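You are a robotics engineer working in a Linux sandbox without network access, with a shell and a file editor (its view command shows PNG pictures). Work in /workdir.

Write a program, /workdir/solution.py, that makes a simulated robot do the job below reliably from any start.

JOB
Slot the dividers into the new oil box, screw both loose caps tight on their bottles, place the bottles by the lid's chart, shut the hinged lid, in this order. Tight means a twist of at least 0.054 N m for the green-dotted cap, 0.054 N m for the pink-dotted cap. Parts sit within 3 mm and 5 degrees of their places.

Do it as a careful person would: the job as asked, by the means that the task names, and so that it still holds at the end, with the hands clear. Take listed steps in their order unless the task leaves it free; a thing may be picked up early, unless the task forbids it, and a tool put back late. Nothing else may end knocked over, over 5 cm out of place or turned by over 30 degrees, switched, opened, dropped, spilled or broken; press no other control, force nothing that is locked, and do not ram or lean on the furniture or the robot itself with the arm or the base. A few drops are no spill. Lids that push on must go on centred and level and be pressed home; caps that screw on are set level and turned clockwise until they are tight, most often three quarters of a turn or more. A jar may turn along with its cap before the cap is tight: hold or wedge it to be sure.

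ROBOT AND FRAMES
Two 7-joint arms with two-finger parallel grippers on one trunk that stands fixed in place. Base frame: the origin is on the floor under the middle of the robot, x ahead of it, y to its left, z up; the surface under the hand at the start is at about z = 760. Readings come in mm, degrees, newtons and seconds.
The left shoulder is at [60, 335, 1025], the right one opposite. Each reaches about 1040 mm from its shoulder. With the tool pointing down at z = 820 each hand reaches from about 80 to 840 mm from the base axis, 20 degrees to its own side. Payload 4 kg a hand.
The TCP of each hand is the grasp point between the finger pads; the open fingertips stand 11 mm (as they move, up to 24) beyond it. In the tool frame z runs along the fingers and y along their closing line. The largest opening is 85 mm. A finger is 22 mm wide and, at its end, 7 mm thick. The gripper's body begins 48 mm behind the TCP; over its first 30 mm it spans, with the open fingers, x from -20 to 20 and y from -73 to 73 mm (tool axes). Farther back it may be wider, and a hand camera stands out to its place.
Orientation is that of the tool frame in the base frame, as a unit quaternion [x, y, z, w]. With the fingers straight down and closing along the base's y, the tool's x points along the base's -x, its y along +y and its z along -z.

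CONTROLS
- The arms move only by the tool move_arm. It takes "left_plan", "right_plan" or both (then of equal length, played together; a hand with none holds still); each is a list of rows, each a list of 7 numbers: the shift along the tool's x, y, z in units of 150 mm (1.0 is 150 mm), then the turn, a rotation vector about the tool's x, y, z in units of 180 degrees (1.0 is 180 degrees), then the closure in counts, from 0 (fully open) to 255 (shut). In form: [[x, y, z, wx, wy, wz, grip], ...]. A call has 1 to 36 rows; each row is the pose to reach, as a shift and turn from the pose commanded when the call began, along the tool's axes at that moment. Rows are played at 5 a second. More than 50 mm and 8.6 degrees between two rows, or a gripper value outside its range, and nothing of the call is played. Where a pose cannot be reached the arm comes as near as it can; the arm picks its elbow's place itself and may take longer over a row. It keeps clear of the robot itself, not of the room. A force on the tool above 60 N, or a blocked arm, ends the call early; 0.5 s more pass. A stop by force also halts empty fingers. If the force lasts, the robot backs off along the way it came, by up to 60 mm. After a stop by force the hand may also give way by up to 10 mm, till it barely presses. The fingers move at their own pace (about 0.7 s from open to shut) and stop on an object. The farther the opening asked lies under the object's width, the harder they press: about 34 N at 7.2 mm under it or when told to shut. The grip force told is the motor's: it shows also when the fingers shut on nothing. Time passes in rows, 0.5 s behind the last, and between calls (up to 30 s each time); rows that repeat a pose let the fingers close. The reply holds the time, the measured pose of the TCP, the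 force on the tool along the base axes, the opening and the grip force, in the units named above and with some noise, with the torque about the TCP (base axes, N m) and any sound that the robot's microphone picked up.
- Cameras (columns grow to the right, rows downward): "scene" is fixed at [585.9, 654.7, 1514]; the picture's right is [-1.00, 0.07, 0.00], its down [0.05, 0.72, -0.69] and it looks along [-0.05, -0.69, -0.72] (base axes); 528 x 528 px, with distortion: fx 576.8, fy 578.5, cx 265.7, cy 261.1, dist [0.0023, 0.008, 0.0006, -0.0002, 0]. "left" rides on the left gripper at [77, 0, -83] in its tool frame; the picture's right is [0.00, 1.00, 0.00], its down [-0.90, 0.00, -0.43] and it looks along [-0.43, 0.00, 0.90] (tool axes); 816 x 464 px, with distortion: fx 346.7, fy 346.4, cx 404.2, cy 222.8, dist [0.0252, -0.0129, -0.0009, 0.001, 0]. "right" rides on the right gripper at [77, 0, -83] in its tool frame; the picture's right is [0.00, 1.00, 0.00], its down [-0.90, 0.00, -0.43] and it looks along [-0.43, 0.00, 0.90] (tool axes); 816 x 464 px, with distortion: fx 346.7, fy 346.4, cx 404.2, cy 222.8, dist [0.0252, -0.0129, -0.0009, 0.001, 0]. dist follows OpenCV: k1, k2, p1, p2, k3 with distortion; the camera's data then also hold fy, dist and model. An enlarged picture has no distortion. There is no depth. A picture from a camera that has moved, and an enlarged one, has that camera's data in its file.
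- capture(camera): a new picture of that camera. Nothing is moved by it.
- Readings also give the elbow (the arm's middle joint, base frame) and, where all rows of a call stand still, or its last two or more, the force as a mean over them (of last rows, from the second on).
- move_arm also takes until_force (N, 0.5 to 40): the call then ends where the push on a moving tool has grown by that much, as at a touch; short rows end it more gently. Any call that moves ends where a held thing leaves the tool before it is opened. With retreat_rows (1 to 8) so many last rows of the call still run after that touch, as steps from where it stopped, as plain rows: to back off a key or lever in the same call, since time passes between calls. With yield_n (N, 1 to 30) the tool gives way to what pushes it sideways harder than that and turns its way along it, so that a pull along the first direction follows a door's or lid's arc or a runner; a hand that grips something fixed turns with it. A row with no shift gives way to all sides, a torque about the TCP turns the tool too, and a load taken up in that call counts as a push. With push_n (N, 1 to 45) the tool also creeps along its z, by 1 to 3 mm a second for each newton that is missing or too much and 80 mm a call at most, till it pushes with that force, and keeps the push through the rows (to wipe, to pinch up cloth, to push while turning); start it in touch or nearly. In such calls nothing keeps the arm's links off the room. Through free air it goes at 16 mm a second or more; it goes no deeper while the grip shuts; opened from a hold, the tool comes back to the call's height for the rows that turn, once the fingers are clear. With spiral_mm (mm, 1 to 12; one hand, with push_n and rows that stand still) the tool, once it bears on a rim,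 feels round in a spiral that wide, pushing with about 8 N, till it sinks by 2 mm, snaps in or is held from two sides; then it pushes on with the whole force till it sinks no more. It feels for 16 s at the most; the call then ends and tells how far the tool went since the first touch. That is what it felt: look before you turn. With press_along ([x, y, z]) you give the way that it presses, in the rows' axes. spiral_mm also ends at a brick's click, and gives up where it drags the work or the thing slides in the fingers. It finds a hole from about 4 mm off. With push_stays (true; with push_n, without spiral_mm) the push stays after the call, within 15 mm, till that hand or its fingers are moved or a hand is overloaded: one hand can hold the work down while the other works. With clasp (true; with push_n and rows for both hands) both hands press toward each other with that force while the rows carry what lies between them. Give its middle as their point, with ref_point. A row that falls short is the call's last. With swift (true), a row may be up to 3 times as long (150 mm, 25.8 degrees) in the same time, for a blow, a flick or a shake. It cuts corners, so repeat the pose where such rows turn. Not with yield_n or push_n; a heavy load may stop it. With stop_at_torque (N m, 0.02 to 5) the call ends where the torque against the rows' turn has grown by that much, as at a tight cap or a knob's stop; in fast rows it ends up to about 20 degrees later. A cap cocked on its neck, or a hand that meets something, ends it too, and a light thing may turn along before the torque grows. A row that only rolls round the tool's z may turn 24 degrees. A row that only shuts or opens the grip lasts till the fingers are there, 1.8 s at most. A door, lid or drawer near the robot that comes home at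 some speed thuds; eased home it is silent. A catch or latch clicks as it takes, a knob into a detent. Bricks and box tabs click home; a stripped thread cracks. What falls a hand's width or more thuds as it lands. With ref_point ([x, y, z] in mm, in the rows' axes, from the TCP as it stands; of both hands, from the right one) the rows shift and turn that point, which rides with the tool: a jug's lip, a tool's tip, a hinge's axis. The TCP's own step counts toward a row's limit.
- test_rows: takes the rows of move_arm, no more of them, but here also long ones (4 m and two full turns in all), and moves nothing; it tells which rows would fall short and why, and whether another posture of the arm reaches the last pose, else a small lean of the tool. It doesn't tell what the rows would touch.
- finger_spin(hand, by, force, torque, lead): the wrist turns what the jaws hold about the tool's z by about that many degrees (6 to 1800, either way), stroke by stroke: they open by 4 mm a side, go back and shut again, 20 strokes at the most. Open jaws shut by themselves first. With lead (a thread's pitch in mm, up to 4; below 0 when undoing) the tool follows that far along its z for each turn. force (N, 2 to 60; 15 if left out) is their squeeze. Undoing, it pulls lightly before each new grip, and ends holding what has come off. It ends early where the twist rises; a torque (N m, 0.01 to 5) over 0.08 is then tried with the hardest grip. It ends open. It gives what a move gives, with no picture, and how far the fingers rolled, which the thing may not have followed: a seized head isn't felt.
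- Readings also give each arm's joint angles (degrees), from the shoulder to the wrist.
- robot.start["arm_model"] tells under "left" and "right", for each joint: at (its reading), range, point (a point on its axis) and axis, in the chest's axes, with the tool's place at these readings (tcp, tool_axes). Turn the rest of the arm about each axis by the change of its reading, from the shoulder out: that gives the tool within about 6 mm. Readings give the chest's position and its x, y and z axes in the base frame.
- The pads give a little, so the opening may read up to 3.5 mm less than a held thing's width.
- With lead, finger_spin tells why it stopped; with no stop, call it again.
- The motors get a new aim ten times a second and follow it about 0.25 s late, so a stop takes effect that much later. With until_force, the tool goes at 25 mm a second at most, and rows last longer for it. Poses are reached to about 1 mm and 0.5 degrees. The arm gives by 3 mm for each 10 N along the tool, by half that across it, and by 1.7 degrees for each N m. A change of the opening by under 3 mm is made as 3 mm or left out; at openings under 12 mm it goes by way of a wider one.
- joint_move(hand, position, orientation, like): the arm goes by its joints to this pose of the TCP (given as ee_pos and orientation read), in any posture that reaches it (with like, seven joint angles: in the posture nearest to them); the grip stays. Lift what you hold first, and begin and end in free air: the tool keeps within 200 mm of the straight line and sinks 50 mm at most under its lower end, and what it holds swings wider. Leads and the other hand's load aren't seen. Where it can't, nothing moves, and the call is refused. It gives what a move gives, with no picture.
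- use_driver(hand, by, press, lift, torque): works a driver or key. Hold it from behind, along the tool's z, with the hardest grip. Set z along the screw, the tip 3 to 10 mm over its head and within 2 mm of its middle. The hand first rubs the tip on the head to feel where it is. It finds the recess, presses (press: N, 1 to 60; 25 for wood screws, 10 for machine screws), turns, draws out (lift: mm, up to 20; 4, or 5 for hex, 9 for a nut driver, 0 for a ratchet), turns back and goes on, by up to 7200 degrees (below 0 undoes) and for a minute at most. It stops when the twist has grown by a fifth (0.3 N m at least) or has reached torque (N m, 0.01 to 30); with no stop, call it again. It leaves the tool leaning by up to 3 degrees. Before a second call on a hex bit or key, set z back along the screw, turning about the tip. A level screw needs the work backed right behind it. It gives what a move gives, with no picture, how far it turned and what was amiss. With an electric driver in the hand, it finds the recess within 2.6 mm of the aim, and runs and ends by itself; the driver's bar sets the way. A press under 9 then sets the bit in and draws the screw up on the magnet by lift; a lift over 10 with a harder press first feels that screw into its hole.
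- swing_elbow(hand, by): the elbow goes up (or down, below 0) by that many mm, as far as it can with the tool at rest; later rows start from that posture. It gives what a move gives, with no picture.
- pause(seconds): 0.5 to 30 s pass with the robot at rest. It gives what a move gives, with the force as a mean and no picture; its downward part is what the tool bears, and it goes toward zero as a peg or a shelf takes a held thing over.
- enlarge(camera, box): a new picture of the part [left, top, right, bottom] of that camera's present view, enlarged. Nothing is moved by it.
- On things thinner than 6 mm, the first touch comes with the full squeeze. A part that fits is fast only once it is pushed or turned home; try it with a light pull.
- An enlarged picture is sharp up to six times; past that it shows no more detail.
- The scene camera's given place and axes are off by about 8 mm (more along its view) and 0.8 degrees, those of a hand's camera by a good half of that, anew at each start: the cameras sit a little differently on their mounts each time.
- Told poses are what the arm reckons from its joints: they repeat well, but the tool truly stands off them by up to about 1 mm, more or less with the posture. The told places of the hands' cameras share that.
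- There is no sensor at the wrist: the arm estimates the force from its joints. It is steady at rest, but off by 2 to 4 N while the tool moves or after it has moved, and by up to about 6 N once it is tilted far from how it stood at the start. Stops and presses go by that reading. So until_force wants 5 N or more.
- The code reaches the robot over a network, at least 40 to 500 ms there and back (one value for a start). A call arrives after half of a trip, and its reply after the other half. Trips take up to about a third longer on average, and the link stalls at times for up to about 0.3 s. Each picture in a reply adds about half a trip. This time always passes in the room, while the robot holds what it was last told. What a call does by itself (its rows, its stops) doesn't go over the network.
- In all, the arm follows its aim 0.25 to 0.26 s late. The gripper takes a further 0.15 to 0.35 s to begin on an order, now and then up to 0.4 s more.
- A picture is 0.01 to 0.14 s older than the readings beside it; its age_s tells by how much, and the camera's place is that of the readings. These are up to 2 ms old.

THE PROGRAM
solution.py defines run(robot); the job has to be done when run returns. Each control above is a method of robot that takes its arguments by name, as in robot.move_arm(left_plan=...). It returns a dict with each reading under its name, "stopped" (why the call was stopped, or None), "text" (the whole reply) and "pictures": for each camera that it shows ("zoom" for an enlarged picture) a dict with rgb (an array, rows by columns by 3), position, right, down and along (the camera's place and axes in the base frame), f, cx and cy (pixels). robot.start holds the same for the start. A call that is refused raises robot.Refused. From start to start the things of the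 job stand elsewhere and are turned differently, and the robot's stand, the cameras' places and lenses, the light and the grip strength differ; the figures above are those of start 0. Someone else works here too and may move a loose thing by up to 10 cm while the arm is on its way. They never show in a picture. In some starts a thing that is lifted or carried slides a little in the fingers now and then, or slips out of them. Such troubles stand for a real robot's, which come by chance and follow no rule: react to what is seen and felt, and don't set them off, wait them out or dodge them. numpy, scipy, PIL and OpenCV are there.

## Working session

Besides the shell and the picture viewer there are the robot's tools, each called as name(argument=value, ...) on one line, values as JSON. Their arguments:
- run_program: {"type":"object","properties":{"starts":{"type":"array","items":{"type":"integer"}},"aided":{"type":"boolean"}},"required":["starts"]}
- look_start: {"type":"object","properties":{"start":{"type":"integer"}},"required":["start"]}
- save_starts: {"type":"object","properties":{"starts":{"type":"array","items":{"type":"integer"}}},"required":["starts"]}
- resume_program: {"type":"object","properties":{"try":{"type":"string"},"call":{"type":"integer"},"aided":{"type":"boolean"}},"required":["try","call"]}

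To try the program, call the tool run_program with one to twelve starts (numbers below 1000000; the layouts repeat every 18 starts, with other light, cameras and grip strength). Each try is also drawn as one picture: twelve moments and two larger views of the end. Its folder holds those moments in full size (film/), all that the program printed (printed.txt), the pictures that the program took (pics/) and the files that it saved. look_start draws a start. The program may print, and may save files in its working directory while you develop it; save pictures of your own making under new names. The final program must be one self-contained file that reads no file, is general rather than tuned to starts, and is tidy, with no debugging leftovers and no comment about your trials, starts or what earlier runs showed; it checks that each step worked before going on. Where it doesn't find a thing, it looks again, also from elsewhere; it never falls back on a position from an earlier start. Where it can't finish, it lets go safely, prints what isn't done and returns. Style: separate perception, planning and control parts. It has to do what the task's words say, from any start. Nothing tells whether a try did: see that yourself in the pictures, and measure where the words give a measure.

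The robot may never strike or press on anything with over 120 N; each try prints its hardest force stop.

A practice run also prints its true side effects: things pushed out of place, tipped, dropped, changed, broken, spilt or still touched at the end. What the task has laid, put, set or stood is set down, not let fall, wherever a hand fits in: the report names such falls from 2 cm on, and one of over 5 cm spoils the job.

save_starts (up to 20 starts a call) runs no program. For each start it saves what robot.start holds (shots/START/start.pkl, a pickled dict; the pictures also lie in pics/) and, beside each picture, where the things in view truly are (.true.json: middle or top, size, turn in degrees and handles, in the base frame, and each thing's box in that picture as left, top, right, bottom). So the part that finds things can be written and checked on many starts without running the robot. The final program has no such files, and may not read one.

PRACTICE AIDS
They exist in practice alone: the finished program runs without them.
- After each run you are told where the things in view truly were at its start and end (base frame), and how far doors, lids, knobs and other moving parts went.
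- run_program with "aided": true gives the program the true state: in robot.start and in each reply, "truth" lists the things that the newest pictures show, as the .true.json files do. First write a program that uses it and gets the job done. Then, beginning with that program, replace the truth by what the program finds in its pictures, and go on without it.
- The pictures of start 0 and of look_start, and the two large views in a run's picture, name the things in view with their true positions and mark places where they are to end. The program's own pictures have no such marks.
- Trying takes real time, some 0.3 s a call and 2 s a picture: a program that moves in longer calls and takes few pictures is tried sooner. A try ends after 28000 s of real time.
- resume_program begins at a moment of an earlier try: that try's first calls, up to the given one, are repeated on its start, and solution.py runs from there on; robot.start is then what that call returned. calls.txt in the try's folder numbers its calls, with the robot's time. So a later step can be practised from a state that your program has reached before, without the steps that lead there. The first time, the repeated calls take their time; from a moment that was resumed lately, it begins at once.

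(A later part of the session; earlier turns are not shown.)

```bash
cd /workdir && cat src/50_job.py
```

```text
# ======================================================================================
# The job
# ======================================================================================

PARK = {"left": pose((500.0, 460.0, 1050.0), 0.0), "right": pose((500.0, -460.0, 1050.0), 0.0)}
OVERVIEWS = ((500.0, -40.0, 1120.0), (590.0, -80.0, 1060.0), (420.0, -40.0, 1120.0), (540.0, -180.0, 1080.0))
DIVIDER_VIEWS = (((-130.0, -190.0), (-10.0, -190.0), 90.0), ((110.0, -190.0), (-10.0, -190.0), 90.0),   # eye, target; side
                 ((-60.0, -90.0), (-30.0, -140.0), -90.0), ((-10.0, -290.0), (-10.0, -160.0), -90.0),
                 ((-150.0, 0.0), (-100.0, -20.0), -90.0))
SURVEY_PLACES = ((-30.0, 30.0, 0.0), (-30.0, 290.0, 0.0), (-190.0, 200.0, 90.0),      # x, y from the box; side
                 (-90.0, 400.0, 0.0), (70.0, 170.0, 0.0), (-90.0, -90.0, 0.0))
TIGHT_TWIST = 0.10                      # N m; well above the 0.054 N m that count as tight
THREAD_PITCH = 3.3
STROKE = 310.0                          # as far as the wrist turns a cap in one go
HOVER = 45.0                            # height above a grasp from which the last look is taken
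PLACED_WELL, PLACED_WITHIN = 2.0, 3.0   # how near to its place a bottle should be, and has to be
SETBACKS_PER_STEP = 12


class Job:
    def __init__(self, robot):
        self.robot = robot
        self.left, self.right = Arm(robot, "left"), Arm(robot, "right")
        self.world = World()
        self.chart = None
        self.loose = set()              # the numbers of the bottles whose caps are not tight yet
        self.strokes = Counter()        # how often each of those caps has been turned on its neck
        self.placings = Counter()       # how often each bottle has been set in its cell

    # ---- looking -------------------------------------------------------------------

    def aim(self, arm, view_pose, opening=None):
        """Takes the hand's camera to the viewpoint, if there is one. Tells whether it got there."""
        if view_pose is None:
            return False
        if arm.twisted:
            self.park(arm)
        try:
            arm.travel(self.world, view_pose, opening)
        except OutOfReach:
            return False
        return True

    def find_box(self, arm):
        for point in OVERVIEWS:
            arm.move([unwound(arm.name, pose(point, 180.0))], 0.0)
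            view = arm.look()
            arm.camera.grey = commonest_grey(view)
            box = spot_box(view)
            if box is not None:
                self.world.box, self.world.mat = box, Mat(box.centre, np.full(2, 500.0), 0.0)
                return view
        raise Setback("the box is not in sight")

    def calibrate(self, arm):
        """Finds how the hand's camera really sits, from the box as it shows in several poses."""
        world, views = self.world, []
        for view_pose in calibration_views(arm.name, world):
            if self.aim(arm, view_pose, 85.0):
                views.append(arm.look(world.box.point(0.0, 0.0, RIM_Z), 160.0))
        if len(views) < 3:
            raise Setback("the box cannot be seen from enough sides")
        arm.camera.mount = np.zeros(6)
        arm.camera.grey = np.nanmedian([grey_of_mat(view, world.box) for view in views], axis=0)
        box = fit_box(views, world.box, calibrate=True)
        if box is None:
            raise Setback("the views of the box do not agree")
        world.box = box
        return views

    def check_box(self, view):
        box = locate_box(view, self.world.box)
        if box is None:
            raise Setback("the box is not where it was")
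        self.world.box = box

    def look_at_box(self, arm, side):
        """Finds the box anew from above."""
        middle = self.world.box.point(0.0, 0.0, RIM_Z)
        for turn, height in ((0.0, 270.0), (0.0, 420.0), (70.0, 420.0), (-70.0, 420.0)):
            if self.aim(arm, survey_view(arm.name, middle + height * UP + 60.0 * heading(side + turn), middle, side + turn)):
                with suppress(Setback):
                    return self.check_box(arm.look())
        raise Setback("the box is not in sight")

    def survey_dividers(self, arm):
        """Looks from two sides, and from more while dividers are missing."""
        world, views = self.world, []
        for eye, target, side in DIVIDER_VIEWS:
            middle = world.box.point(*target, MAT_Z + 15.0)
            if self.aim(arm, survey_view(arm.name, world.box.point(*eye, MAT_Z + 360.0), middle, side), 0.0):
                views.append(Mosaic([arm.look(middle, 175.0), arm.look()]))
            if len(views) > 1:
                world.dividers = find_dividers(views, world)
                if len(world.dividers) >= 4 - world.seated and (len(views) > 2 or not any(d.roll for d in world.dividers)):
                    break
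        world.holders = world.holders or [divider.holder for divider in world.dividers if not divider.roll]

    def survey_items(self, arm):
        """Looks from two places, and from more until nine bottles and their caps are counted."""
        world, views, sightings = self.world, [], []
        middle = world.box.point(-40.0, 160.0, MAT_Z + 30.0)
        for x, y, side in SURVEY_PLACES:
            if not self.aim(arm, survey_view(arm.name, world.box.point(x, y, MAT_Z + 470.0), middle, side), 0.0):
                continue
            whole = arm.look()
            world.box = locate_box(whole, world.box) or world.box
            views.append(Mosaic([arm.look(middle + s * 60.0 * heading(side), 240.0) for s in (-1.0, 1.0)] + [whole]))
            sightings.append(sightings_of_items(views[-1], world))
            if len(views) > 1:
                world.items = find_items(views, sightings)
                name_items(world.items, self.chart)
                kinds = [item.kind for item in world.items]
                numbers = [item.number for item in world.items if item.kind != "cap"]
                if len(numbers) == 9 and None not in numbers and kinds.count("cap") == kinds.count("open"):
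                    return
        raise Setback("not all bottles and caps are in sight")

    def look_at_chart(self, arm):
        box = self.world.box
        middle = box.lid_point(LID_OPEN, CHART_ROWS[1], 0.0, CHART_DEPTH)
        for turn, lean, distance in ((-170.0, -28.0, 290.0), (-150.0, -20.0, 330.0), (170.0, -35.0, 260.0)):
            if self.aim(arm, reachable_viewpoint(arm.name, self.world, middle, box.yaw + turn, lean, distance), 85.0):
                self.chart = read_chart(arm.look(middle, 140.0), box)
                if self.chart is not None:
                    return
        raise Setback("the chart cannot be read")

    def look_closely(self, arm, item):
        """Corrects the item's place from near by."""
        found = fit_item([arm.look(item.top, 55.0)], item, 7.0)
        if found is None:
            raise Setback("the thing is not where it was")
        item.base, item.axis = found.base, found.axis

    def off_centre(self, arm, bottles):
        """Measures from near by which of the bottles in the box stand too far from their cells' middles."""
        self.look_at_box(arm, 0.0)
        view = arm.look(self.world.box.point(0.0, 0.0, RIM_Z), 150.0)
        self.check_box(view)
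        for bottle in bottles:
            bottle.base = (fit_item([view], bottle, 4.0) or bottle).base
        return [bottle for bottle in bottles if norm(bottle.base - self.world.box.cell(bottle.number))
                > (PLACED_WELL if self.placings[bottle.number] < 3 else PLACED_WITHIN)]

    # ---- handling ------------------------------------------------------------------

    def park(self, arm):
        if self.world.box is None or (arm.twisted and arm.pose[2] > 1020.0):
            arm.swing_to(PARK[arm.name])
        elif norm(arm.pose - PARK[arm.name]) > 20.0:
            arm.travel(self.world, PARK[arm.name])
            if arm.twisted:
                arm.swing_to(PARK[arm.name])

    def other(self, arm):
        return self.right if arm is self.left else self.left

    def pick_up(self, arm, grasp, shape, *widths, slack=2.0):
        """Comes down on a thing, grasps and lifts it."""
        self.world.failed.append(grasp)
        arm.move([raised(grasp, 20.0 + slack)])
        if arm.lower(grasp) > slack:
            raise Setback("the fingers came down on something")
        arm.grasp(shape, *widths)
        self.world.failed.pop()
        arm.move([raised(arm.pose, 10.0)])

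    def take(self, arm, item, grasp, width=None):
        """Looks at the item from just above and picks it up. Gives the grasp as it was made."""
        width = width or 2 * (NECK_RADIUS if item.kind == "open" else CAP_RADIUS)
        arm.travel(self.world, raised(grasp, HOVER), width + jaw_clearance(self.world, item))
        planned = replace(item)
        self.look_closely(arm, item)
        self.pick_up(arm, moved_with(grasp, planned, item), item_shape(item), width)
        return arm.origin

    def put(self, arm, item, down, extra=JAW_CLEARANCE, hover=14.0):
        """Carries the held item over the pose, sets it down by touch and lets go."""
        arm.travel(self.world, raised(down, hover), without=item)
        if arm.lower(raised(down, -2.5)) > 11.5:
            raise Setback("the thing met something before it was down")
        arm.release(extra)

    def move_fallen(self, arm, item):
        up, down = plan_to_move_fallen(arm.name, self.world, item)
        spot = from_tool(down, in_tool(up, item.middle))
        grasp = self.take(arm, item, up, 2 * item.radius)
        self.put(arm, item, delivery(grasp, item.middle, spot, down[3], 0.0))
        arm.rise(40.0)

    def stand_up(self, arm, item):
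        """Turns an item a quarter toward upright, or else moves it to where that can be done."""
        for up, down in plans_to_right(arm.name, self.world, item)[:12]:
            if arm.can_follow([raised(up, 90.0), up, raised(up, 30.0), raised(down, 30.0), down]):
                break
        else:
            return self.move_fallen(arm, item)
        spot = from_tool(down, in_tool(up, item.base))
        grasp = self.take(arm, item, up)
        self.put(arm, item, delivery(grasp, item.base, spot, *down[3:5]))
        item.base, item.axis = spot, axes(down) @ axes(up).T @ item.axis
        arm.move([raised(backed(arm.pose, 25.0), 25.0)])
        self.park(arm)

    def set_aside(self, arm, item, spot):
        up, down = plan_transfer(arm.name, self.world, item, spot)
        grasp = self.take(arm, item, up)
        self.put(arm, item, delivery(grasp, item.base, spot, *down[3:5]))
        item.base = spot
        arm.rise(30.0)

    def put_in_cell(self, arm, bottle):
        world, over_rim = self.world, RIM_Z - FLOOR_Z + 10.0
        up, down = plan_transfer(arm.name, world, bottle, world.box.cell(bottle.number))
        self.look_at_box(arm, down[3])
        grasp = self.take(arm, bottle, up)
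        self.put(arm, bottle, delivery(grasp, bottle.base, world.box.cell(bottle.number), *down[3:5]), JAW_CLEARANCE / 2, over_rim)
        self.placings[bottle.number] += 1
        arm.rise(30.0)

    def take_divider(self, divider, slot):
        """Grasps and lifts a standing divider."""
        arm, up = self.right, plan_divider(self.world, divider, slot)
        arm.travel(self.world, raised(up, HOVER), 24.0)
        if fit_divider([arm.look()], [divider], 4.0) is None:
            raise Setback("the divider is not where it was")
        self.pick_up(arm, up, divider_shape(divider), DIVIDER_THICKNESS)
        arm.move([raised(arm.pose, 40.0)], shift=15.0)

    def pinch(self, divider, grasp, *widths):
        """Shuts the jaws on a fallen divider and lifts it."""
        arm = self.right
        arm.travel(self.world, raised(grasp, HOVER), PINCH_OPENING)
        if not wood_at(arm.look(), divider):
            raise Setback("the divider is not where it was")
        self.pick_up(arm, raised(grasp, -3.5), divider_shape(divider), *widths, slack=16.0)
        arm.move([raised(arm.pose, 40.0)], shift=15.0)

    def lay_flat(self, divider):
        """Lays a fallen divider on the bare mat; one that comes up by its faces is let go at a slant."""
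        arm = self.right
        up, down = plan_to_lay_flat(self.world, divider)
        self.pinch(divider, up, DIVIDER_HEIGHT - 1.0, DIVIDER_THICKNESS)
        if arm.width < DIVIDER_HEIGHT / 2:
            down[5] = 30.0 * np.sign(axes(down)[:2, 1] @ (self.world.box.centre - down[:2]))
        arm.travel(self.world, raised(down, 35.0), without=divider)
        arm.lower(raised(down, -2.5))
        arm.release(9.0)
        arm.move([backed(arm.pose, 50.0)], shift=10.0)

    def turn_on_edge(self, divider, slot):
        """The right hand picks up a flat divider and takes it anew from the left one, which rolls it."""
        world, left, right = self.world, self.left, self.right
        lean = best_of([(merit, lean) for lean, merit in leans_for_slot(world, slot).items() if lean <= 0.0], "the slot is out of reach")
        self.pinch(divider, plan_pinch(world, divider, 8.0), DIVIDER_HEIGHT - 1.0)
        offer, hold, roll = plan_handover(world, divider, right.origin)
        right.travel(world, offer, without=divider)
        left.travel(world, backed(hold, 50.0), 24.0)
        left.move([hold], shift=15.0)
        left.take_over(right, DIVIDER_THICKNESS)
        right.move([backed(right.pose, 50.0)], 24.0 + DIVIDER_HEIGHT)
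        left.roll(roll, 10.0)
        top = top_edge(left.held()).mean(axis=0)
        grasp = delivery(grasp_divider(slot, slot.yaw, lean), slot.top, top, offer[3], offer[4] + lean)
        right.move([backed(grasp, 40.0)], 24.0)
        right.move([grasp], shift=10.0)
        right.take_over(left, DIVIDER_THICKNESS)
        left.move([backed(left.pose, 50.0)])
        self.park(left)

    def insert(self, divider):
        """Takes the divider that the hand holds to the next slot, lines its end up with the groove and lowers it."""
        world, arm, depth = self.world, self.right, RIM_Z - FLOOR_Z
        ends = top_edge(arm.load)
        held, edge = ends.mean(axis=0) * [1, 0, 1], ends[1] - ends[0]
        lean = np.degrees(np.arctan(edge[2] / edge[0]))

        def seated(along, above):
            slot = world.box.slots()[world.seated]
            attitude = pose(slot.top + along * heading(slot.yaw) + above * UP, slot.yaw, lean)
            return unwound(arm.name, shifted(attitude, -axes(attitude) @ held))

        for nudge in (0.0, -0.9, 0.9, -1.8, 1.8):
            arm.travel(world, seated(25.0, depth + 22.0), without=divider)
            world.box = fit_box([arm.look()], world.box) or world.box
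            now = arm.measured()
            top, along = from_tool(now, held), heading(now[3])
            offset = end_offset(arm.look(top + divider.length / 2 * along - 20.0 * UP, 35.0), top, along, divider.length)
            held = held + (offset or 0.0) * along @ axes(now)
            arm.travel(world, seated(nudge, depth + 22.0), without=divider)
            arm.move([seated(nudge, depth + 9.0)])
            if arm.lower(seated(nudge, depth - 10.0), 5.0, 2.5) < 2.0:
                break
            arm.rise(22.0)
        else:
            raise Setback("the divider does not find its grooves")
        if arm.lower(seated(nudge, -1.5), 8.0) > 10.5:
            raise Setback("the divider did not go in")
        arm.release(9.0)
        arm.rise(28.0)
        world.dividers.remove(divider)

    def slot_is_filled(self):
        """Presses on the next slot. Tells whether a divider is home in it."""
        arm, slot = self.right, self.world.box.slots()[self.world.seated]
        lean = best_of([(merit, lean) for lean, merit in leans_for_slot(self.world, slot).items()], "the slot is out of reach")
        above = unwound(arm.name, raised(grasp_divider(slot, slot.yaw, lean), 35.0))
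        arm.travel(self.world, above, 0.0)
        for force in (10.0, 20.0):
            height = arm.feel_height(slot.top, *above[3:5], force)
            if height < 2.5:
                return height > -4.0
        raise Setback("the divider does not go all the way down")

    def screw_on(self, arm, cap, bottle):
        """Sets the cap on the neck and runs it down, pressing the bottle onto the mat meanwhile."""
        grasp = self.take(arm, cap, plan_cap_grasp(arm.name, self.world, cap))
        side = facing(arm.name, bottle.base) + STROKE / 2
        for nudge in (0.0, -1.2, 1.2):
            beside = bottle.base + (CAP_REST + 18.0) * UP - 22.0 * heading(side)
            arm.travel(self.world, delivery(grasp, cap.base, beside, side, 0.0), without=cap)
            self.look_closely(arm, bottle)
            seated = delivery(grasp, cap.base, bottle.base + CAP_REST * UP + nudge * heading(side), side, 0.0)
            arm.move([raised(seated, 18.0)])
            if arm.lower(raised(seated, -7.0)) < 2.0:
                raise Setback("there is no neck under the cap")
            if arm.press(5.0) < seated[2] + 5.5:
                break
        else:
            raise Setback("the cap does not go over the neck")
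        self.world.items.remove(cap)
        bottle.kind, arm.load = "bottle", None
        arm.roll(STROKE, 12.0, push_n=10.0)
        arm.release(JAW_CLEARANCE)
        arm.rise(20.0)
        self.strokes[bottle.number] = 1
        arm.roll(-STROKE, 22.0)
        self.run_down(arm, bottle)

    def run_down(self, arm, bottle):
        """Gives the cap that sits on a bottle one more stroke."""
        side = facing(arm.name, bottle.base) + STROKE / 2
        arm.travel(self.world, raised(grasp_from_above(bottle, side, 0.0), HOVER), 2 * CAP_RADIUS + JAW_CLEARANCE)
        self.look_closely(arm, bottle)
        arm.move([raised(grasp_from_above(bottle, side, 0.0), 22.0)])
        if arm.lower(grasp_from_above(bottle, side, 0.0)) > 2.0:
            raise Setback("the fingers came down on something")
        arm.grasp(item_shape(bottle), 2 * CAP_RADIUS)
        arm.load = None
        arm.roll(STROKE, 12.0, push_n=10.0)
        self.strokes[bottle.number] += 1
        arm.release(JAW_CLEARANCE)
        arm.rise(40.0)

    def tighten(self, bottle):
        """The right hand holds the bottle while the left one turns the cap up to its twist."""
        left, right = self.left, self.right
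        up, down = plan_transfer(left.name, self.world, bottle, bottle.base, leans=(0.0,))
        for station, waiting, hold in plans_to_hold(self.world, bottle, up):
            if right.can_follow([raised(waiting, 100.0), waiting, hold]):
                break
        else:
            raise Setback("no way to hold the bottle")
        self.park(left)
        right.move([raised(waiting, 100.0), waiting], 45.0)
        grasp = self.take(left, bottle, up)
        hanging = from_tool(station, in_tool(grasp, bottle.base) * [1, 0, 1])
        left.travel(self.world, station, without=bottle)
        try:
            right.move([hold], shift=15.0)
            strokes = self.strokes.pop(bottle.number)       # a cap that came up alone has to be run down anew
            right.grasp(hanging[None], 2 * BODY_RADIUS)
            self.strokes[bottle.number] = strokes
            if any(left.spin(360.0, TIGHT_TWIST, THREAD_PITCH) for _ in range(2)):
                self.loose.discard(bottle.number)
            left.move([station])
            left.grasp(item_shape(replace(bottle, base=hanging)), 2 * CAP_RADIUS)
            left.origin = grasp
        finally:
            right.release(20.0)
            right.move([waiting])
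        self.put(left, bottle, grasp)
        left.rise(30.0)
        self.park(right)
        if bottle.number in self.loose:
            raise Setback("the cap did not come up to its twist")

    def swing_lid(self):
        world = self.world
        self.look_at_box(self.left, 0.0)
        for arm, side in product((self.left, self.right) if world.box.centre[1] > 0 else (self.right, self.left), (90.0, -90.0)):
            poses, openings = zip(*lid_path(world.box, side, 25.0 if arm is self.left else -25.0))
            if arm.can_follow([backed(poses[0], 45.0), *poses[::8], poses[-1]]):
                break
        else:
            raise Setback("the lid is out of reach")
        self.park(self.other(arm))
        arm.travel(world, backed(poses[0], 45.0), 85.0)
        arm.move(poses[:1], shift=10.0)
        for part in (slice(1, 31), slice(31, None)):
            if not arm.play(poses[part], openings[part], until_force=15.0):
                raise Setback("the lid met something")
            world.lid = 0.0                 # from half way on it comes down by its own weight
        arm.move([raised(backed(arm.pose, 30.0), 10.0)])

    def let_go(self, arm):
        """After a setback: puts back what the hand holds, opens it and takes it out of the way."""
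        arm.resync()
        if arm.load is not None and arm.width > 1.0:
            with suppress(Setback):
                arm.rise(50.0)
                arm.move([raised(arm.origin, max(60.0, arm.pose[2] - arm.origin[2])), raised(arm.origin, 45.0)])
                arm.lower(raised(arm.origin, -2.5))
        if 1.0 < arm.width < 30.0 and arm.opening < arm.width - 1.0:
            arm.release(JAW_CLEARANCE / 2)
        arm.load = None
        with suppress(Setback, self.robot.Refused):
            if arm.pose[2] < 950.0:
                arm.move([backed(arm.pose, 30.0)])
                arm.rise(40.0)
            self.park(arm)

    # ---- the steps: each call does one piece and tells whether the step is complete ----

    def get_ready(self):
        left, right = self.left, self.right
        self.park(left)
        views = [self.find_box(right)]
        views += self.calibrate(right)
        mat = find_mat(views, self.world.box)
        if mat is None:
            raise Setback("the mat is not in sight")
        self.world.mat = mat
        self.park(right)
        self.calibrate(left)
        self.look_at_chart(left)
        self.park(left)
        return True

    def slot_dividers(self):
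        world, arm = self.world, self.right
        self.look_at_box(arm, 90.0)
        self.survey_dividers(arm)
        while world.seated < 4:
            slot = world.box.slots()[world.seated]
            if len(world.dividers) >= 4 - world.seated or not self.slot_is_filled():
                divider = best_of([(abs(d.roll), d) for d in world.dividers if d.roll or d.length == slot.length],
                                  "no divider for the next slot is in sight")
                if not divider.roll:
                    self.take_divider(divider, slot)
                elif lies_clear(world, divider) and divider.length == slot.length:
                    self.turn_on_edge(divider, slot)
                else:
                    self.lay_flat(divider)
                    return False
                self.insert(divider)
                if not self.slot_is_filled():
                    raise Setback("the divider is not in its slot")
            world.seated += 1
        self.park(arm)
        return True

    def cap_bottles(self):
        world, arm = self.world, self.left
        self.survey_items(arm)
        self.loose |= {item.number for item in world.items if item.kind == "open"}
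        if not self.loose:
            return True
        bottle = first((item for item in world.items if item.kind != "cap" and item.number == min(self.loose)),
                       "a bottle is missing")
        if not bottle.upright:
            self.stand_up(arm, bottle)
        elif bottle.kind == "bottle" and self.strokes[bottle.number] >= 2:
            self.tighten(bottle)
        elif not room_to_turn(world, bottle, bottle.base):
            spots = (spot for spot in free_spots(world, bottle) if room_to_turn(world, bottle, spot))
            self.set_aside(arm, bottle, first(spots, "no room to turn the cap"))
        elif bottle.kind == "bottle":
            self.run_down(arm, bottle)
        else:
            cap = min((item for item in world.items if item.kind == "cap"),
                      key=lambda cap: (cap.number != bottle.number, cap.upright))
            if cap.upright:
                self.screw_on(arm, cap, bottle)
            else:
                self.stand_up(arm, cap)
        return False

    def place_bottles(self):
        world, arm = self.world, self.left
        self.survey_items(arm)
        bottles = [item for item in world.items if item.kind != "cap"]
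        waiting = ([bottle for bottle in bottles if norm(bottle.base - world.box.cell(bottle.number)) > 9.0]
                   or self.off_centre(arm, bottles))
        if not waiting:
            return True

        def blocked(bottle):
            return any(norm(other.base - world.box.cell(bottle.number)) < 20.0 for other in waiting if other is not bottle)

        bottle = min(waiting, key=lambda item: (not world.box.holds(item.base), item.lying, item.base[1]))
        if bottle.lying:
            self.stand_up(arm, bottle)
        elif blocked(bottle):
            self.set_aside(arm, bottle, first(free_spots(world, bottle), "no free place on the mat"))
        else:
            self.put_in_cell(arm, bottle)
        return False

    def shut_lid(self):
        world = self.world
        if world.lid > 0.0:
            self.swing_lid()
        front = world.box.lid_point(0.0, LID_LENGTH - 20.0, 0.0, LID_TOP)
        arm = min((self.left, self.right), key=lambda arm: norm(arm.pose[:3] - front))
        side = facing(arm.name, front)
        arm.travel(world, pose(front + 60.0 * UP, side), 0.0)
        for force in (8.0, 16.0):
            height = arm.feel_height(front, side, 0.0, force)
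            if abs(height) < 3.0:
                return True
            if height < 0.0:
                world.lid = LID_OPEN
                break
        raise Setback("the lid is not down on the rim")

    def work_at(self, step):
        setbacks = 0
        for _ in range(50):
            try:
                if step():
                    return
            except (Setback, self.robot.Refused) as trouble:
                print("Setback:", trouble)
                for arm in (self.left, self.right):
                    self.let_go(arm)
                setbacks += 1
                if setbacks == SETBACKS_PER_STEP:
                    break
        raise Unfinished


def run(robot):
    job = Job(robot)
    steps = [("finding the box and reading its chart", job.get_ready), ("slotting the dividers", job.slot_dividers),
             ("screwing the caps tight", job.cap_bottles), ("placing the bottles", job.place_bottles),
             ("shutting the lid", job.shut_lid)]
    with suppress(Unfinished):
        while steps:
            job.work_at(steps[0][1])
            print("Done:", steps.pop(0)[0])
    for arm in (job.left, job.right):
        job.let_go(arm)
    for name, _ in steps:
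        print("Not done:", name)
```

```bash
cd /workdir && cat src/30_planning.py
```

```text
# ======================================================================================
# Planning
# ======================================================================================

SHOULDER = {"left": np.array([60.0, 335.0, 1025.0]), "right": np.array([60.0, -335.0, 1025.0])}
UPPER_ARM, FOREARM, WRIST_TO_TCP = 421.0, 314.4, 309.5
WRIST_RANGE = (265.0, 712.0)            # distance from the shoulder at which the arm is at ease
ROLL_RANGE = 160.0                      # either way from the direction in which the arm points
JAW_CLEARANCE = 12.0                    # the jaws come down this much wider than the thing
PINCH_OPENING = DIVIDER_HEIGHT + 10.0


def best_of(plans, complaint):
    """Of pairs of a merit and a plan, the best plan."""
    if not plans:
        raise Setback(complaint)
    return max(plans, key=lambda plan: plan[0])[1]


def first(options, complaint):
    for option in options:
        return option
    raise Setback(complaint)


def item_shape(item):
    """Points on a bottle or cap."""
    across = np.linalg.svd(item.axis[None])[2][1:]
    ring = np.array([heading(a)[:2] for a in range(0, 360, 45)]) @ across * item.radius
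    return np.vstack([item.base + h * item.axis + ring for h in np.linspace(0.0, HEIGHT[item.kind], 4)])


def divider_shape(divider):
    return divider.middle + lattice(-divider.half * [1, 0, 1], divider.half * [1, 0, 1], 12.0) @ divider.axes.T


def top_edge(shape):
    """Of a divider's shape, the two ends of the edge that belongs on top."""
    return shape.reshape(-1, 4, 3)[[0, -1], -1]


def between(start, goal, shift=15.0, turn=8.0):
    """Poses on the straight way from one pose to the other, the first left out."""
    change = goal - start
    swing = np.hypot(abs(change[3]) + abs(change[5]), change[4])
    count = int(max(1, np.ceil(norm(change[:3]) / shift), np.ceil(swing / turn)))
    return [start + change * k / count for k in range(1, count + 1)]


def tray(middle, frame, half):
    """The five boards of the box or of its lid, each as middle, axes and half size."""
    boards = []
    for axis, end in ((0, 1), (0, -1), (1, 1), (1, -1), (2, 1)):
        size = half.copy()
        size[axis] = WALL / 2 if axis < 2 else (FLOOR_Z - MAT_Z) / 2
        boards.append((middle + end * (half[axis] - size[axis]) * frame[:, axis], frame, size))
    return boards


class Obstacles:
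    """What stands on the table, as blocks and cylinders, but for the thing that is handled."""

    def __init__(self, world, without=None):
        box, self.mat, self.failed = world.box, world.mat, world.failed
        self.blocks = [board for block in box.blocks(world.lid) for board in tray(*block)] + world.holders
        self.blocks += [(divider.middle, divider.axes, divider.half + [0.0, 1.2, 0.0])
                        for divider in world.dividers + box.slots()[:world.seated] if divider is not without]
        self.cylinders = []
        for item in world.items:
            if item is not without:
                self.cylinders.append((item.base, item.axis, CAP_RADIUS, HEIGHT[item.kind]))
                if item.kind != "cap":
                    self.cylinders.append((item.base, item.axis, BODY_RADIUS, 37.0))

    def distance(self, points):
        """How far each point is from the nearest thing (the table and the mat aside)."""
        gaps = [np.abs((points - middle) @ frame) - half for middle, frame, half in self.blocks]
        for base, axis, radius, length in self.cylinders:
            along = (points - base) @ axis
            out = norm(points - base - along[:, None] * axis)
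            gaps.append(np.c_[out - radius, np.abs(along - length / 2) - length / 2, np.full(len(out), -1e3)])
        gaps = np.array(gaps)
        return (norm(np.maximum(gaps, 0.0)) + np.minimum(gaps.max(axis=2), 0.0)).min(axis=0)

    def clearance(self, shape, hand_poses, enough=30.0):
        """The least gap that a shape, riding with the tool, leaves at these poses."""
        points = np.vstack([from_tool(p, shape) for p in hand_poses])
        ground = np.where(self.mat.margin(points) > -2.0, MAT_Z, TABLE_Z)
        if np.any(points[:, 2] < ground - 0.5):
            return -10.0
        points = points[points[:, 2] < RIM_Z + LID_LENGTH + enough]
        return min(enough, self.distance(points).min()) if len(points) else enough


def facing(hand, point):
    return azimuth(point[:3] - SHOULDER[hand])


def unwound(hand, hand_pose):
    """The same pose, its side given by the angle that keeps the wrist nearest to mid-range."""
    middle = facing(hand, hand_pose)
    return pose(hand_pose[:3], middle + wrap(hand_pose[3] - middle), *hand_pose[4:])


def wrist_and_elbow(hand, hand_pose):
    """Where they are, from the shoulder, when the elbow is as high as it can be."""
    wrist = hand_pose[:3] - WRIST_TO_TCP * axes(hand_pose)[:, 2] - SHOULDER[hand]
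    span = norm(wrist)
    rise = (np.arcsin(wrist[2] / span)
            + np.arccos(np.clip((UPPER_ARM ** 2 + span ** 2 - FOREARM ** 2) / (2 * UPPER_ARM * span), -1.0, 1.0)))
    return wrist, UPPER_ARM * (np.cos(rise) * heading(azimuth(wrist)) + np.sin(rise) * UP)


def in_reach(hand, hand_pose, roll=ROLL_RANGE, bend=12.0):
    """Whether the arm takes that pose well away from its limits and from straight joints."""
    wrist, elbow = wrist_and_elbow(hand, hand_pose)
    forearm, tool, outward = (wrist - elbow) / FOREARM, axes(hand_pose)[:, 2], heading(azimuth(wrist))
    inward = forearm[2] * outward - (forearm @ outward) * UP
    bent = np.arccos(np.clip(forearm @ tool, -1.0, 1.0))
    return bool(WRIST_RANGE[0] < norm(wrist) < WRIST_RANGE[1] and elbow @ outward > 80.0
                and bend < np.degrees(bent) < 113.0 and tool @ inward > -0.5 * np.sin(bent)
                and abs(hand_pose[3] - facing(hand, hand_pose)) <= roll)


def drawn_into_reach(hand, hand_pose):
    """The pose, shifted toward or away from the shoulder as far as the arm's length needs it."""
    wrist = wrist_and_elbow(hand, hand_pose)[0]
    limits = np.sqrt(np.maximum(np.add(WRIST_RANGE, (-10.0, 10.0)) ** 2 - wrist[2] ** 2, 0.0))
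    return shifted(hand_pose, (np.clip(norm(wrist[:2]), *limits) - norm(wrist[:2])) * heading(azimuth(wrist)))


def route(hand, obstacles, shape, start, goal, margin):
    """Up, across and down again, as low as the way is free."""
    for height in max(start[2], goal[2]) + np.r_[0.0:90.0:5.0, 90.0:300.0:15.0]:
        corners = [raised(p, height - p[2]) for p in (start, goal)]
        across = [drawn_into_reach(hand, p) for p in corners[:1] + between(*corners, 20.0, 12.0)]
        if obstacles.clearance(shape, across) >= margin:
            break
    way = [start] + corners + [goal]
    way = [p for a, b in zip(way, way[1:]) if norm(b - a) > 0.5 for p in between(a, b, 44.0, 7.9)]
    return [drawn_into_reach(hand, p) for p in way[:-1]] + [goal]


def viewpoint(target, side, lean, distance, tilt=0.0):
    """The pose in which the hand's camera looks straight at the target from that far."""
    attitude = pose(np.zeros(3), side, lean, tilt)
    return shifted(attitude, target - axes(attitude) @ (CAMERA_AT + distance * CAMERA_ALONG))


def reachable_viewpoint(hand, world, target, side, lean, distance):
    """That viewpoint, slanted away from the shoulder and drawn back as far as it has to be."""
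    obstacles, shape = Obstacles(world), hand_shape(85.0)
    outward = np.radians(side - facing(hand, target))
    for extra, slant in product((0.0, 30.0, 60.0), (0.0, 8.0, 16.0, 24.0, 32.0, 40.0, -10.0, -20.0)):
        view = unwound(hand, viewpoint(target, side, lean + slant * np.cos(outward), distance + extra,
                                       -slant * np.sin(outward)))
        if in_reach(hand, view) and obstacles.clearance(shape, [view]) > 15.0:
            return view
    return None


def calibration_views(hand, world):
    """Poses that show the box from all round, near and far, and in different parts of the picture."""
    middle, way = world.box.point(0.0, 0.0, RIM_Z), 1.0 if hand == "right" else -1.0
    for turn, lean, distance, aside in ((140, 0, 270, 90), (140, 0, 270, -90), (50, 15, 200, 0), (-40, 15, 330, 60),
                                        (-130, 0, 220, -70), (-130, 0, 220, 70)):
        side = facing(hand, middle) + way * turn
        yield reachable_viewpoint(hand, world, middle + aside * heading(side + 90.0), side, lean, distance)


def survey_view(hand, eye, target, side):
    """A pose with the camera near `eye` that has the target in the clear part of the picture."""
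    changes = product((0.0, -40.0, 40.0, 80.0, 120.0), (0.0, 40.0, 80.0), (0.0, 20.0, -20.0))
    for out, drop, turn in sorted(changes, key=lambda change: abs(change[0]) + 1.5 * change[1] + 2.5 * abs(change[2])):
        camera = eye + out * heading(facing(hand, eye)) - drop * UP
        sight = unit(target - camera) @ rotation((side + turn) * UP)
        attitude = pose(np.zeros(3), side + turn, np.degrees(np.arctan2(sight[0], -sight[2])) + 14.0,
                        np.degrees(np.arcsin(sight[1])) / 2)
        view = unwound(hand, shifted(attitude, camera - axes(attitude) @ CAMERA_AT))
        if in_reach(hand, view):
            return view
    return None


def pad_reach(lean):
    """How far below the TCP the lowest corner of a pad is at that lean."""
    return TIP * np.cos(np.radians(lean)) + PAD_HALF * np.sin(np.radians(abs(lean)))


def jaw_clearance(world, item):
    return JAW_CLEARANCE / 2 if item.upright and world.box.holds(item.base) else JAW_CLEARANCE


def pad_line(item):
    """How near to its base the pads may come: they take bottles by the cap or neck."""
    return {"bottle": 44.0, "open": 42.0, "cap": 2.5}[item.kind]


def grasp_from_above(item, side, lean, shallow=0.0):
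    point = item.middle + (pad_line(item) - HEIGHT[item.kind] / 2 + shallow + pad_reach(lean)) * UP
    return pose(point - 18.0 * np.sin(np.radians(lean)) * heading(side), side, lean)


def grasp_astride(item, way, slant, line, spare):
    """The jaws astride an item that lies or leans, the camera toward its top (way 1) or its base (-1).

    The hand is at that slant to the item. The pads stay that far from its base and from its underside.
    """
    yaw = azimuth(item.axis)
    across = np.cross(item.axis, heading(yaw + 90.0))
    point = item.base + (line + pad_reach(slant)) * item.axis + (spare - item.radius + pad_reach(90.0 - slant)) * across
    return pose(point, yaw + 90.0 * (1.0 - way), way * (slant - item.tilt))


def grasp_by_ends(item, turn, lean, aside):
    """The jaws on the two ends of a lying item."""
    attitude = pose(item.middle + aside * heading(azimuth(item.axis) + 90.0), azimuth(item.axis) + turn, lean)
    beyond = (item.radius - 2.0 - PAD_HALF * np.sin(np.radians(abs(lean)))) / np.cos(np.radians(lean))
    return backed(attitude, fingertip(HEIGHT[item.kind]) - beyond)


def moved_with(grasp, before, after):
    """The same grasp of an item that is not quite where it was."""
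    turn = wrap(azimuth(after.axis) - azimuth(before.axis)) if before.lying else 0.0
    return pose(after.middle + rotation(turn * UP) @ (grasp[:3] - before.middle), grasp[3] + turn, *grasp[4:])


def delivery(grasp, point, target, side, lean):
    """The pose that brings a point of the thing, taken in that grasp, to the target.

    The point lies in the thing's middle plane, which the jaws have drawn to their own middle.
    """
    attitude = pose(np.zeros(3), side, lean)
    return shifted(attitude, target - axes(attitude) @ (in_tool(grasp, point) * [1, 0, 1]))


def rate(hand, obstacles, shape, hand_pose, rise=60.0, roll=ROLL_RANGE):
    """The gap that the hand keeps on its way down to that pose, less where it has failed; None out of reach."""
    if not (in_reach(hand, hand_pose, roll) and in_reach(hand, raised(hand_pose, rise), roll)):
        return None
    failures = sum(norm(p[:3] - hand_pose[:3]) < 8.0 and abs(wrap(2 * (p[3] - hand_pose[3]))) < 40.0 for p in obstacles.failed)
    return obstacles.clearance(shape, [raised(hand_pose, h) for h in np.linspace(0.0, rise, 4)], 12.0) - 5.0 * failures


def best_side(hand, obstacles, opening, pose_at):
    """Of all sides, the pose with the most room and the least twist of the wrist, with its merit."""
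    shape, options = hand_shape(opening), []
    for side in np.arange(-180.0, 180.0, 15.0):
        option = unwound(hand, pose_at(side))
        gap = rate(hand, obstacles, shape, option)
        if gap is not None and gap > 0.5:
            options.append((gap - abs(option[3] - facing(hand, option)) / 45.0, option))
    return max(options, key=lambda option: option[0], default=(-np.inf, None))


def plan_transfer(hand, world, item, target, leans=(0.0, 10.0, 18.0, 26.0)):
    """A grasp of an upright item, and the pose that stands it at the target."""
    obstacles, width = Obstacles(world, item), 2 * CAP_RADIUS
    there, plans = replace(item, base=target), []
    for lean in leans:
        merit_down, down = best_side(hand, obstacles, width + jaw_clearance(world, there), lambda s: grasp_from_above(there, s, lean))
        if down is not None:
            merit_up, up = best_side(hand, obstacles, width + jaw_clearance(world, item), lambda s: grasp_from_above(item, s, lean))
            if up is not None:
                plans.append((min(merit_up, merit_down) - lean / 10.0, (up, down)))
    return best_of(plans, "no free grasp")


def plan_cap_grasp(hand, world, cap):
    """A grasp of an upright cap; a shallow one where the mat's edge is in the way."""
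    obstacles = Obstacles(world, cap)
    for shallow in (0.0, MAT_Z - TABLE_Z - 1.0):
        _, grasp = best_side(hand, obstacles, 2 * CAP_RADIUS + JAW_CLEARANCE,
                             lambda side: grasp_from_above(cap, side, 0.0, shallow))
        if grasp is not None:
            return grasp
    raise Setback("no free grasp of the cap")


def grasp_divider(divider, side, lean):
    point = divider.top + (pad_reach(lean) - 13.0 - abs(lean) / 10.0) * UP
    return pose(point - 18.0 * np.sin(np.radians(lean)) * heading(side), side, lean)


def leans_for_slot(world, slot):
    """The leans at which the right hand can bring a divider into the slot, each with its merit."""
    obstacles, shape = Obstacles(world), hand_shape(12.0)
    gaps = {lean: rate("right", obstacles, shape, unwound("right", grasp_divider(slot, slot.yaw, lean)), roll=166.0)
            for lean in (0.0, 10.0, -10.0, 20.0, -20.0, 28.0, -28.0)}
    return {lean: gap - abs(lean) / 4.0 for lean, gap in gaps.items() if gap is not None and gap > -1.0}


def plan_divider(world, divider, slot):
    """A grasp of a standing divider that will do for the slot too, the camera at its outer end."""
    obstacles, shape, plans = Obstacles(world, divider), hand_shape(24.0), []
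    for (lean, merit), flip in product(leans_for_slot(world, slot).items(), (0.0, 180.0)):
        up, down = (unwound("right", grasp_divider(*where, lean)) for where in ((divider, divider.yaw + flip), (slot, slot.yaw)))
        gap = rate("right", obstacles, shape, up)
        if gap is not None and gap > -1.0:
            plans.append((min(merit, gap - abs(lean) / 4.0) - abs(up[3] - down[3]) / 90.0, up))
    return best_of(plans, "no free grasp of the divider")


def pinch_at(divider, along, flip):
    """The jaws astride a fallen divider: their tips on the mat or, on a steep one, higher than a holder."""
    tips = MAT_Z if abs(divider.roll) > 45.0 else max(divider.top[2] - 10.0, MAT_Z + HOLDER_HALF[2] + 5.0)
    return unwound("right", pose(np.r_[divider.middle[:2], tips + TIP] + along * heading(divider.yaw), divider.yaw + flip))


def plan_pinch(world, divider, reach):
    """The pinch with the most room, up to that far from the divider's middle."""
    obstacles, shape, plans = Obstacles(world, divider), hand_shape(PINCH_OPENING), []
    for along, flip in product(np.linspace(-reach, reach, 21), (0.0, 180.0)):
        pinch = pinch_at(divider, along, flip)
        gap = rate("right", obstacles, shape, pinch)
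        if gap is not None:
            plans.append((min(gap, 6.0) - abs(along) / 30.0 - abs(pinch[3] - facing("right", pinch)) / 180.0, pinch))
    return best_of(plans, "the divider is out of reach")


def lies_clear(world, divider):
    """Whether a divider lies flat on the bare mat, with room for the jaws at its middle."""
    obstacles = Obstacles(world, divider)
    return bool(abs(divider.roll) == 90.0 and obstacles.distance(divider_shape(divider)).min() > 3.0
                and obstacles.clearance(hand_shape(PINCH_OPENING), [pinch_at(divider, 0.0, 0.0)]) > 2.0)


def plan_to_lay_flat(world, divider):
    """A pinch of a divider that lies on or near something, and the pose that lays it on the bare mat."""
    obstacles, plans = Obstacles(world, divider), []
    pinch, shape = plan_pinch(world, divider, divider.length / 2), hand_shape(PINCH_OPENING)
    along = in_tool(pinch, divider.middle)[0]
    for spot, side in product(lattice((-120.0, -200.0, MAT_Z), (40.0, -20.0, MAT_Z), 15.0), (0.0, 90.0, 180.0, -90.0)):
        laid = Divider(world.box.place(spot) + divider.half[1] * UP, world.box.yaw + side, divider.length, 90.0)
        room = min(obstacles.distance(divider_shape(laid)).min(), world.mat.margin(divider_shape(laid)).min())
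        if room > 6.0:
            down = pinch_at(laid, -along, 0.0)
            room = min(room, *(rate("right", obstacles, shape, p) or 0.0 for p in (down, pinch_at(laid, 0.0, 0.0))))
            plans.append((min(room, 12.0) - norm(down[:3] - pinch[:3]) / 100.0 - abs(down[3] - pinch[3]) / 90.0, down))
    return pinch, best_of(plans, "no free place for the divider")


def plan_handover(world, divider, pinch):
    """Where the right hand offers a pinched divider, slanting up to the left; the left hand's pose
    at that end; and the roll with which it then brings the right edge to the top."""
    middle = world.box.point(-60.0, -95.0, MAT_Z + 95.0)
    offer = delivery(pinch, divider.middle, middle, -90.0, -30.0)
    way = np.sign((axes(offer) @ axes(pinch).T @ divider.axes[:, 2])[0])
    end = middle - (divider.length / 2 - 20.0 + TIP) * axes(offer)[:, 0]
    return offer, pose(end, 90.0 * (way - 1.0), 0.0, -60.0 * way), 90.0 * way


def plans_to_hold(world, item, grasp):
    """Ways for the right hand to hold the body of a bottle that hangs in the left hand.

    Each is the left hand's pose, and the right hand's poses in waiting and at the bottle.
    """
    obstacles, shape = Obstacles(world, item), hand_shape(45.0)
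    for lift, across, side in product((60.0, 85.0), (10.0, -30.0, 50.0), (90.0, 75.0, 55.0)):
        base = world.box.point(-BOX_HALF[0] - 35.0, across, MAT_Z + lift)
        left = delivery(grasp, item.base, base, side, 0.0)
        hold = pose(base + 17.0 * UP, side, 85.0)
        waiting, hold = backed(hold, 130.0), backed(hold, 13.0)
        if (in_reach("left", left) and in_reach("right", hold) and in_reach("right", waiting)
                and obstacles.clearance(shape, [waiting, *between(waiting, hold, 40.0)]) > 6.0):
            yield left, waiting, hold


def free_spots(world, item, room=24.0):
    """Places on the mat, in reach of the left hand, where the item could stand with room around it; the nearest first."""
    mat = world.mat
    spots = lattice((*-mat.half, MAT_Z), (*mat.half, MAT_Z), 14.0) @ rotation(mat.yaw * UP).T + np.r_[mat.centre, 0.0]
    spots = spots[(mat.margin(spots) > 22.0) & (norm((spots - SHOULDER["left"])[:, :2]) < WRIST_RANGE[1] - 35.0)
                  & (world.box.local(spots)[:, 1] > -BOX_HALF[1] - 40.0)]
    obstacles = Obstacles(world, item)
    gaps = np.min([obstacles.distance(spots + h * UP) for h in (10.0, 50.0, 110.0)], axis=0)
    spots = spots[gaps > item.radius + room]
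    return spots[np.argsort(norm(spots - item.middle))]


def room_to_turn(world, bottle, place):
    """Whether the left hand can turn all the way round on the bottle, were it to stand there."""
    sides = facing("left", place) + np.arange(-ROLL_RANGE, ROLL_RANGE + 1.0, 20.0)
    poses = [grasp_from_above(Item("bottle", place, UP), side, 0.0) for side in sides]
    return (in_reach("left", raised(poses[1], 60.0))
            and Obstacles(world, bottle).clearance(hand_shape(2 * CAP_RADIUS + JAW_CLEARANCE), poses) > 2.5)


def has_room(hand, obstacles, width, hand_pose, gap=0.5):
    """Whether the hand, opened for a thing of that width, can come down to the pose."""
    return (rate(hand, obstacles, hand_shape(width + JAW_CLEARANCE), unwound(hand, hand_pose), 45.0) or 0.0) > gap


def turns_to_upright(hand, obstacles, item, spots):
    """Pairs of poses that hold an item by its cap: as it lies or leans, and standing at one of the spots."""
    holds = sorted(product((1.0, -1.0), (68.0, 58.0, 45.0, 30.0, 10.0)), key=lambda hold: abs(hold[1] - item.tilt))
    for spare, (way, slant) in product((2.5, item.radius - 5.0), holds):
        flat = unwound(hand, grasp_astride(item, way, slant, pad_line(item), spare))
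        if abs(flat[4]) > 46.0 or way * slant < -46.0 or not has_room(hand, obstacles, 2 * CAP_RADIUS, flat):
            continue
        for spot, turn in product(spots, sorted(range(-160, 181, 20), key=abs)):
            erect = unwound(hand, delivery(flat, item.base, spot, flat[3] + turn, way * slant))
            if (all(in_reach(hand, p, 125.0, 25.0) for p in between(raised(flat, 50.0), raised(erect, 30.0), 100.0, 15.0)[::-1])
                    and has_room(hand, obstacles, 2 * CAP_RADIUS, erect, 3.0)):
                yield flat, erect


def laid_at(item, spot, yaw):
    return replace(item, base=spot + item.radius * UP - HEIGHT[item.kind] / 2 * heading(yaw), axis=heading(yaw))


def plans_to_right(hand, world, item):
    """Pairs of a grasp and a pose that stand a fallen item up, or lay an overturned cap on its side."""
    obstacles, spots = Obstacles(world, item), free_spots(world, item)
    if item.overturned:
        for spot, yaw in product(spots[:60:12], np.arange(0.0, 360.0, 45.0)):
            for flat, erect in turns_to_upright(hand, obstacles, laid_at(item, spot, yaw), [item.top]):
                yield erect, flat
    else:
        yield from turns_to_upright(hand, obstacles, item, spots[:80:5])


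def grasps_of_fallen(item):
    """Grasps from above on the body of an item that lies or leans. With each come the item's width
    there and the lean at which the hand then holds it level."""
    line = min(HEIGHT[item.kind] / 2, 22.0) - PAD_HALF
    for spare, aside, upright, way in product((2.5, item.radius - 5.0), (0.0, -5.0, 5.0, -10.0), (1.0, 0.5), (1.0, -1.0)):
        slant = 90.0 + upright * (item.tilt - 90.0)
        if abs(slant - 90.0) < 35.0 and abs(aside) < HEIGHT[item.kind] / 2 and (upright == 1.0 or item.leaning):
            yield grasp_astride(item, way, slant, line + aside, spare), 2 * item.radius, way * (slant - 90.0)
    for aside, lean, turn in product((0.0, 4.0, -4.0), (0.0, 20.0, -20.0), (90.0, -90.0) if item.lying else ()):
        yield grasp_by_ends(item, turn, lean, aside), HEIGHT[item.kind], lean


def plan_to_move_fallen(hand, world, item):
    """A grasp of a fallen item, its width, and the pose that lays the item where it is easily stood up; or None."""
    obstacles = Obstacles(world, item)
    grasps = [grasp for grasp in grasps_of_fallen(item) if has_room(hand, obstacles, grasp[1], grasp[0])][:2]
    for spot, yaw, (grasp, width, lean) in product(free_spots(world, item, 30.0)[::5], (90.0, -90.0, 45.0, -45.0, 0.0), grasps):
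        laid = laid_at(item, spot, yaw)
        down = unwound(hand, delivery(grasp, item.middle, laid.middle, grasp[3] + yaw - azimuth(item.axis), lean))
        later = replace(world, items=[laid if other is item else other for other in world.items])
        if (has_room(hand, obstacles, width, down, 5.0) and obstacles.distance(item_shape(laid)).min() > 15.0
                and next(plans_to_right("left", later, laid), None)):
            return unwound(hand, grasp), width, down
    return None


def plan_to_make_room(world, item):
    """The standing thing that is most in the way of a fallen item, and a place for it farther off."""
    shape = item_shape(item)
    near = [(-norm((shape - other.middle)[:, :2]).min(), other) for other in world.items if other is not item and not other.lying and not other.leaning]
    other = best_of([pair for pair in near if pair[0] > -60.0], "no way to stand the fallen thing up")
    return other, first((spot for spot in free_spots(world, other) if norm(spot - item.middle) > 110.0), "no free place on the mat")


def lid_path(box, side, offset):
    """Poses and openings with which the open jaws, astride the lid, swing it shut.

    The far finger pushes the lid over; then the lid sinks onto the near one and rides it down.
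    """
    path = []
    for angle in np.arange(LID_OPEN, 3.9, -2.0):
        slant = np.interp(angle, [0.0, 50.0, 70.0], [45.0, 40.0, 28.0])
        attitude = pose(np.zeros(3), box.yaw + side, 0.0, -slant * np.sign(side))
        along = axes(attitude)[:, 2]
        across = np.cross(along, box.axes[:, 1])
        across *= np.sign(across[2])
        lip, back = (box.lid_point(angle, LID_LENGTH, offset, out) for out in (0.0, LID_DEPTH))
        opening = np.interp(angle, [20.0, 40.0, 62.0, 80.0], [85.0, 58.0, 58.0, 85.0])
        bite = np.interp(angle, [4.0, 14.0, 60.0, 90.0], [4.0, 15.0, 15.0, 11.0])
        pushing = np.clip((angle - 50.0) / 6.0, 0.0, 1.0)
        middle = pushing * (back @ across - opening / 2) + (1 - pushing) * (lip @ across + opening / 2)
        depth = (max(lip @ along, back @ along) + bite) - fingertip(opening)
        point = lip + (middle - lip @ across) * across + (depth - lip @ along) * along
        path.append((shifted(attitude, point), opening))
        if angle == LID_OPEN:
            path = [(shifted(path[0][0], gap * across), opening) for gap in (12.0, 8.0, 4.0, 0.0)]
    return path + [(shifted(path[-1][0], -gap * across), opening) for gap in (2.0, 4.0, 6.0)]
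```

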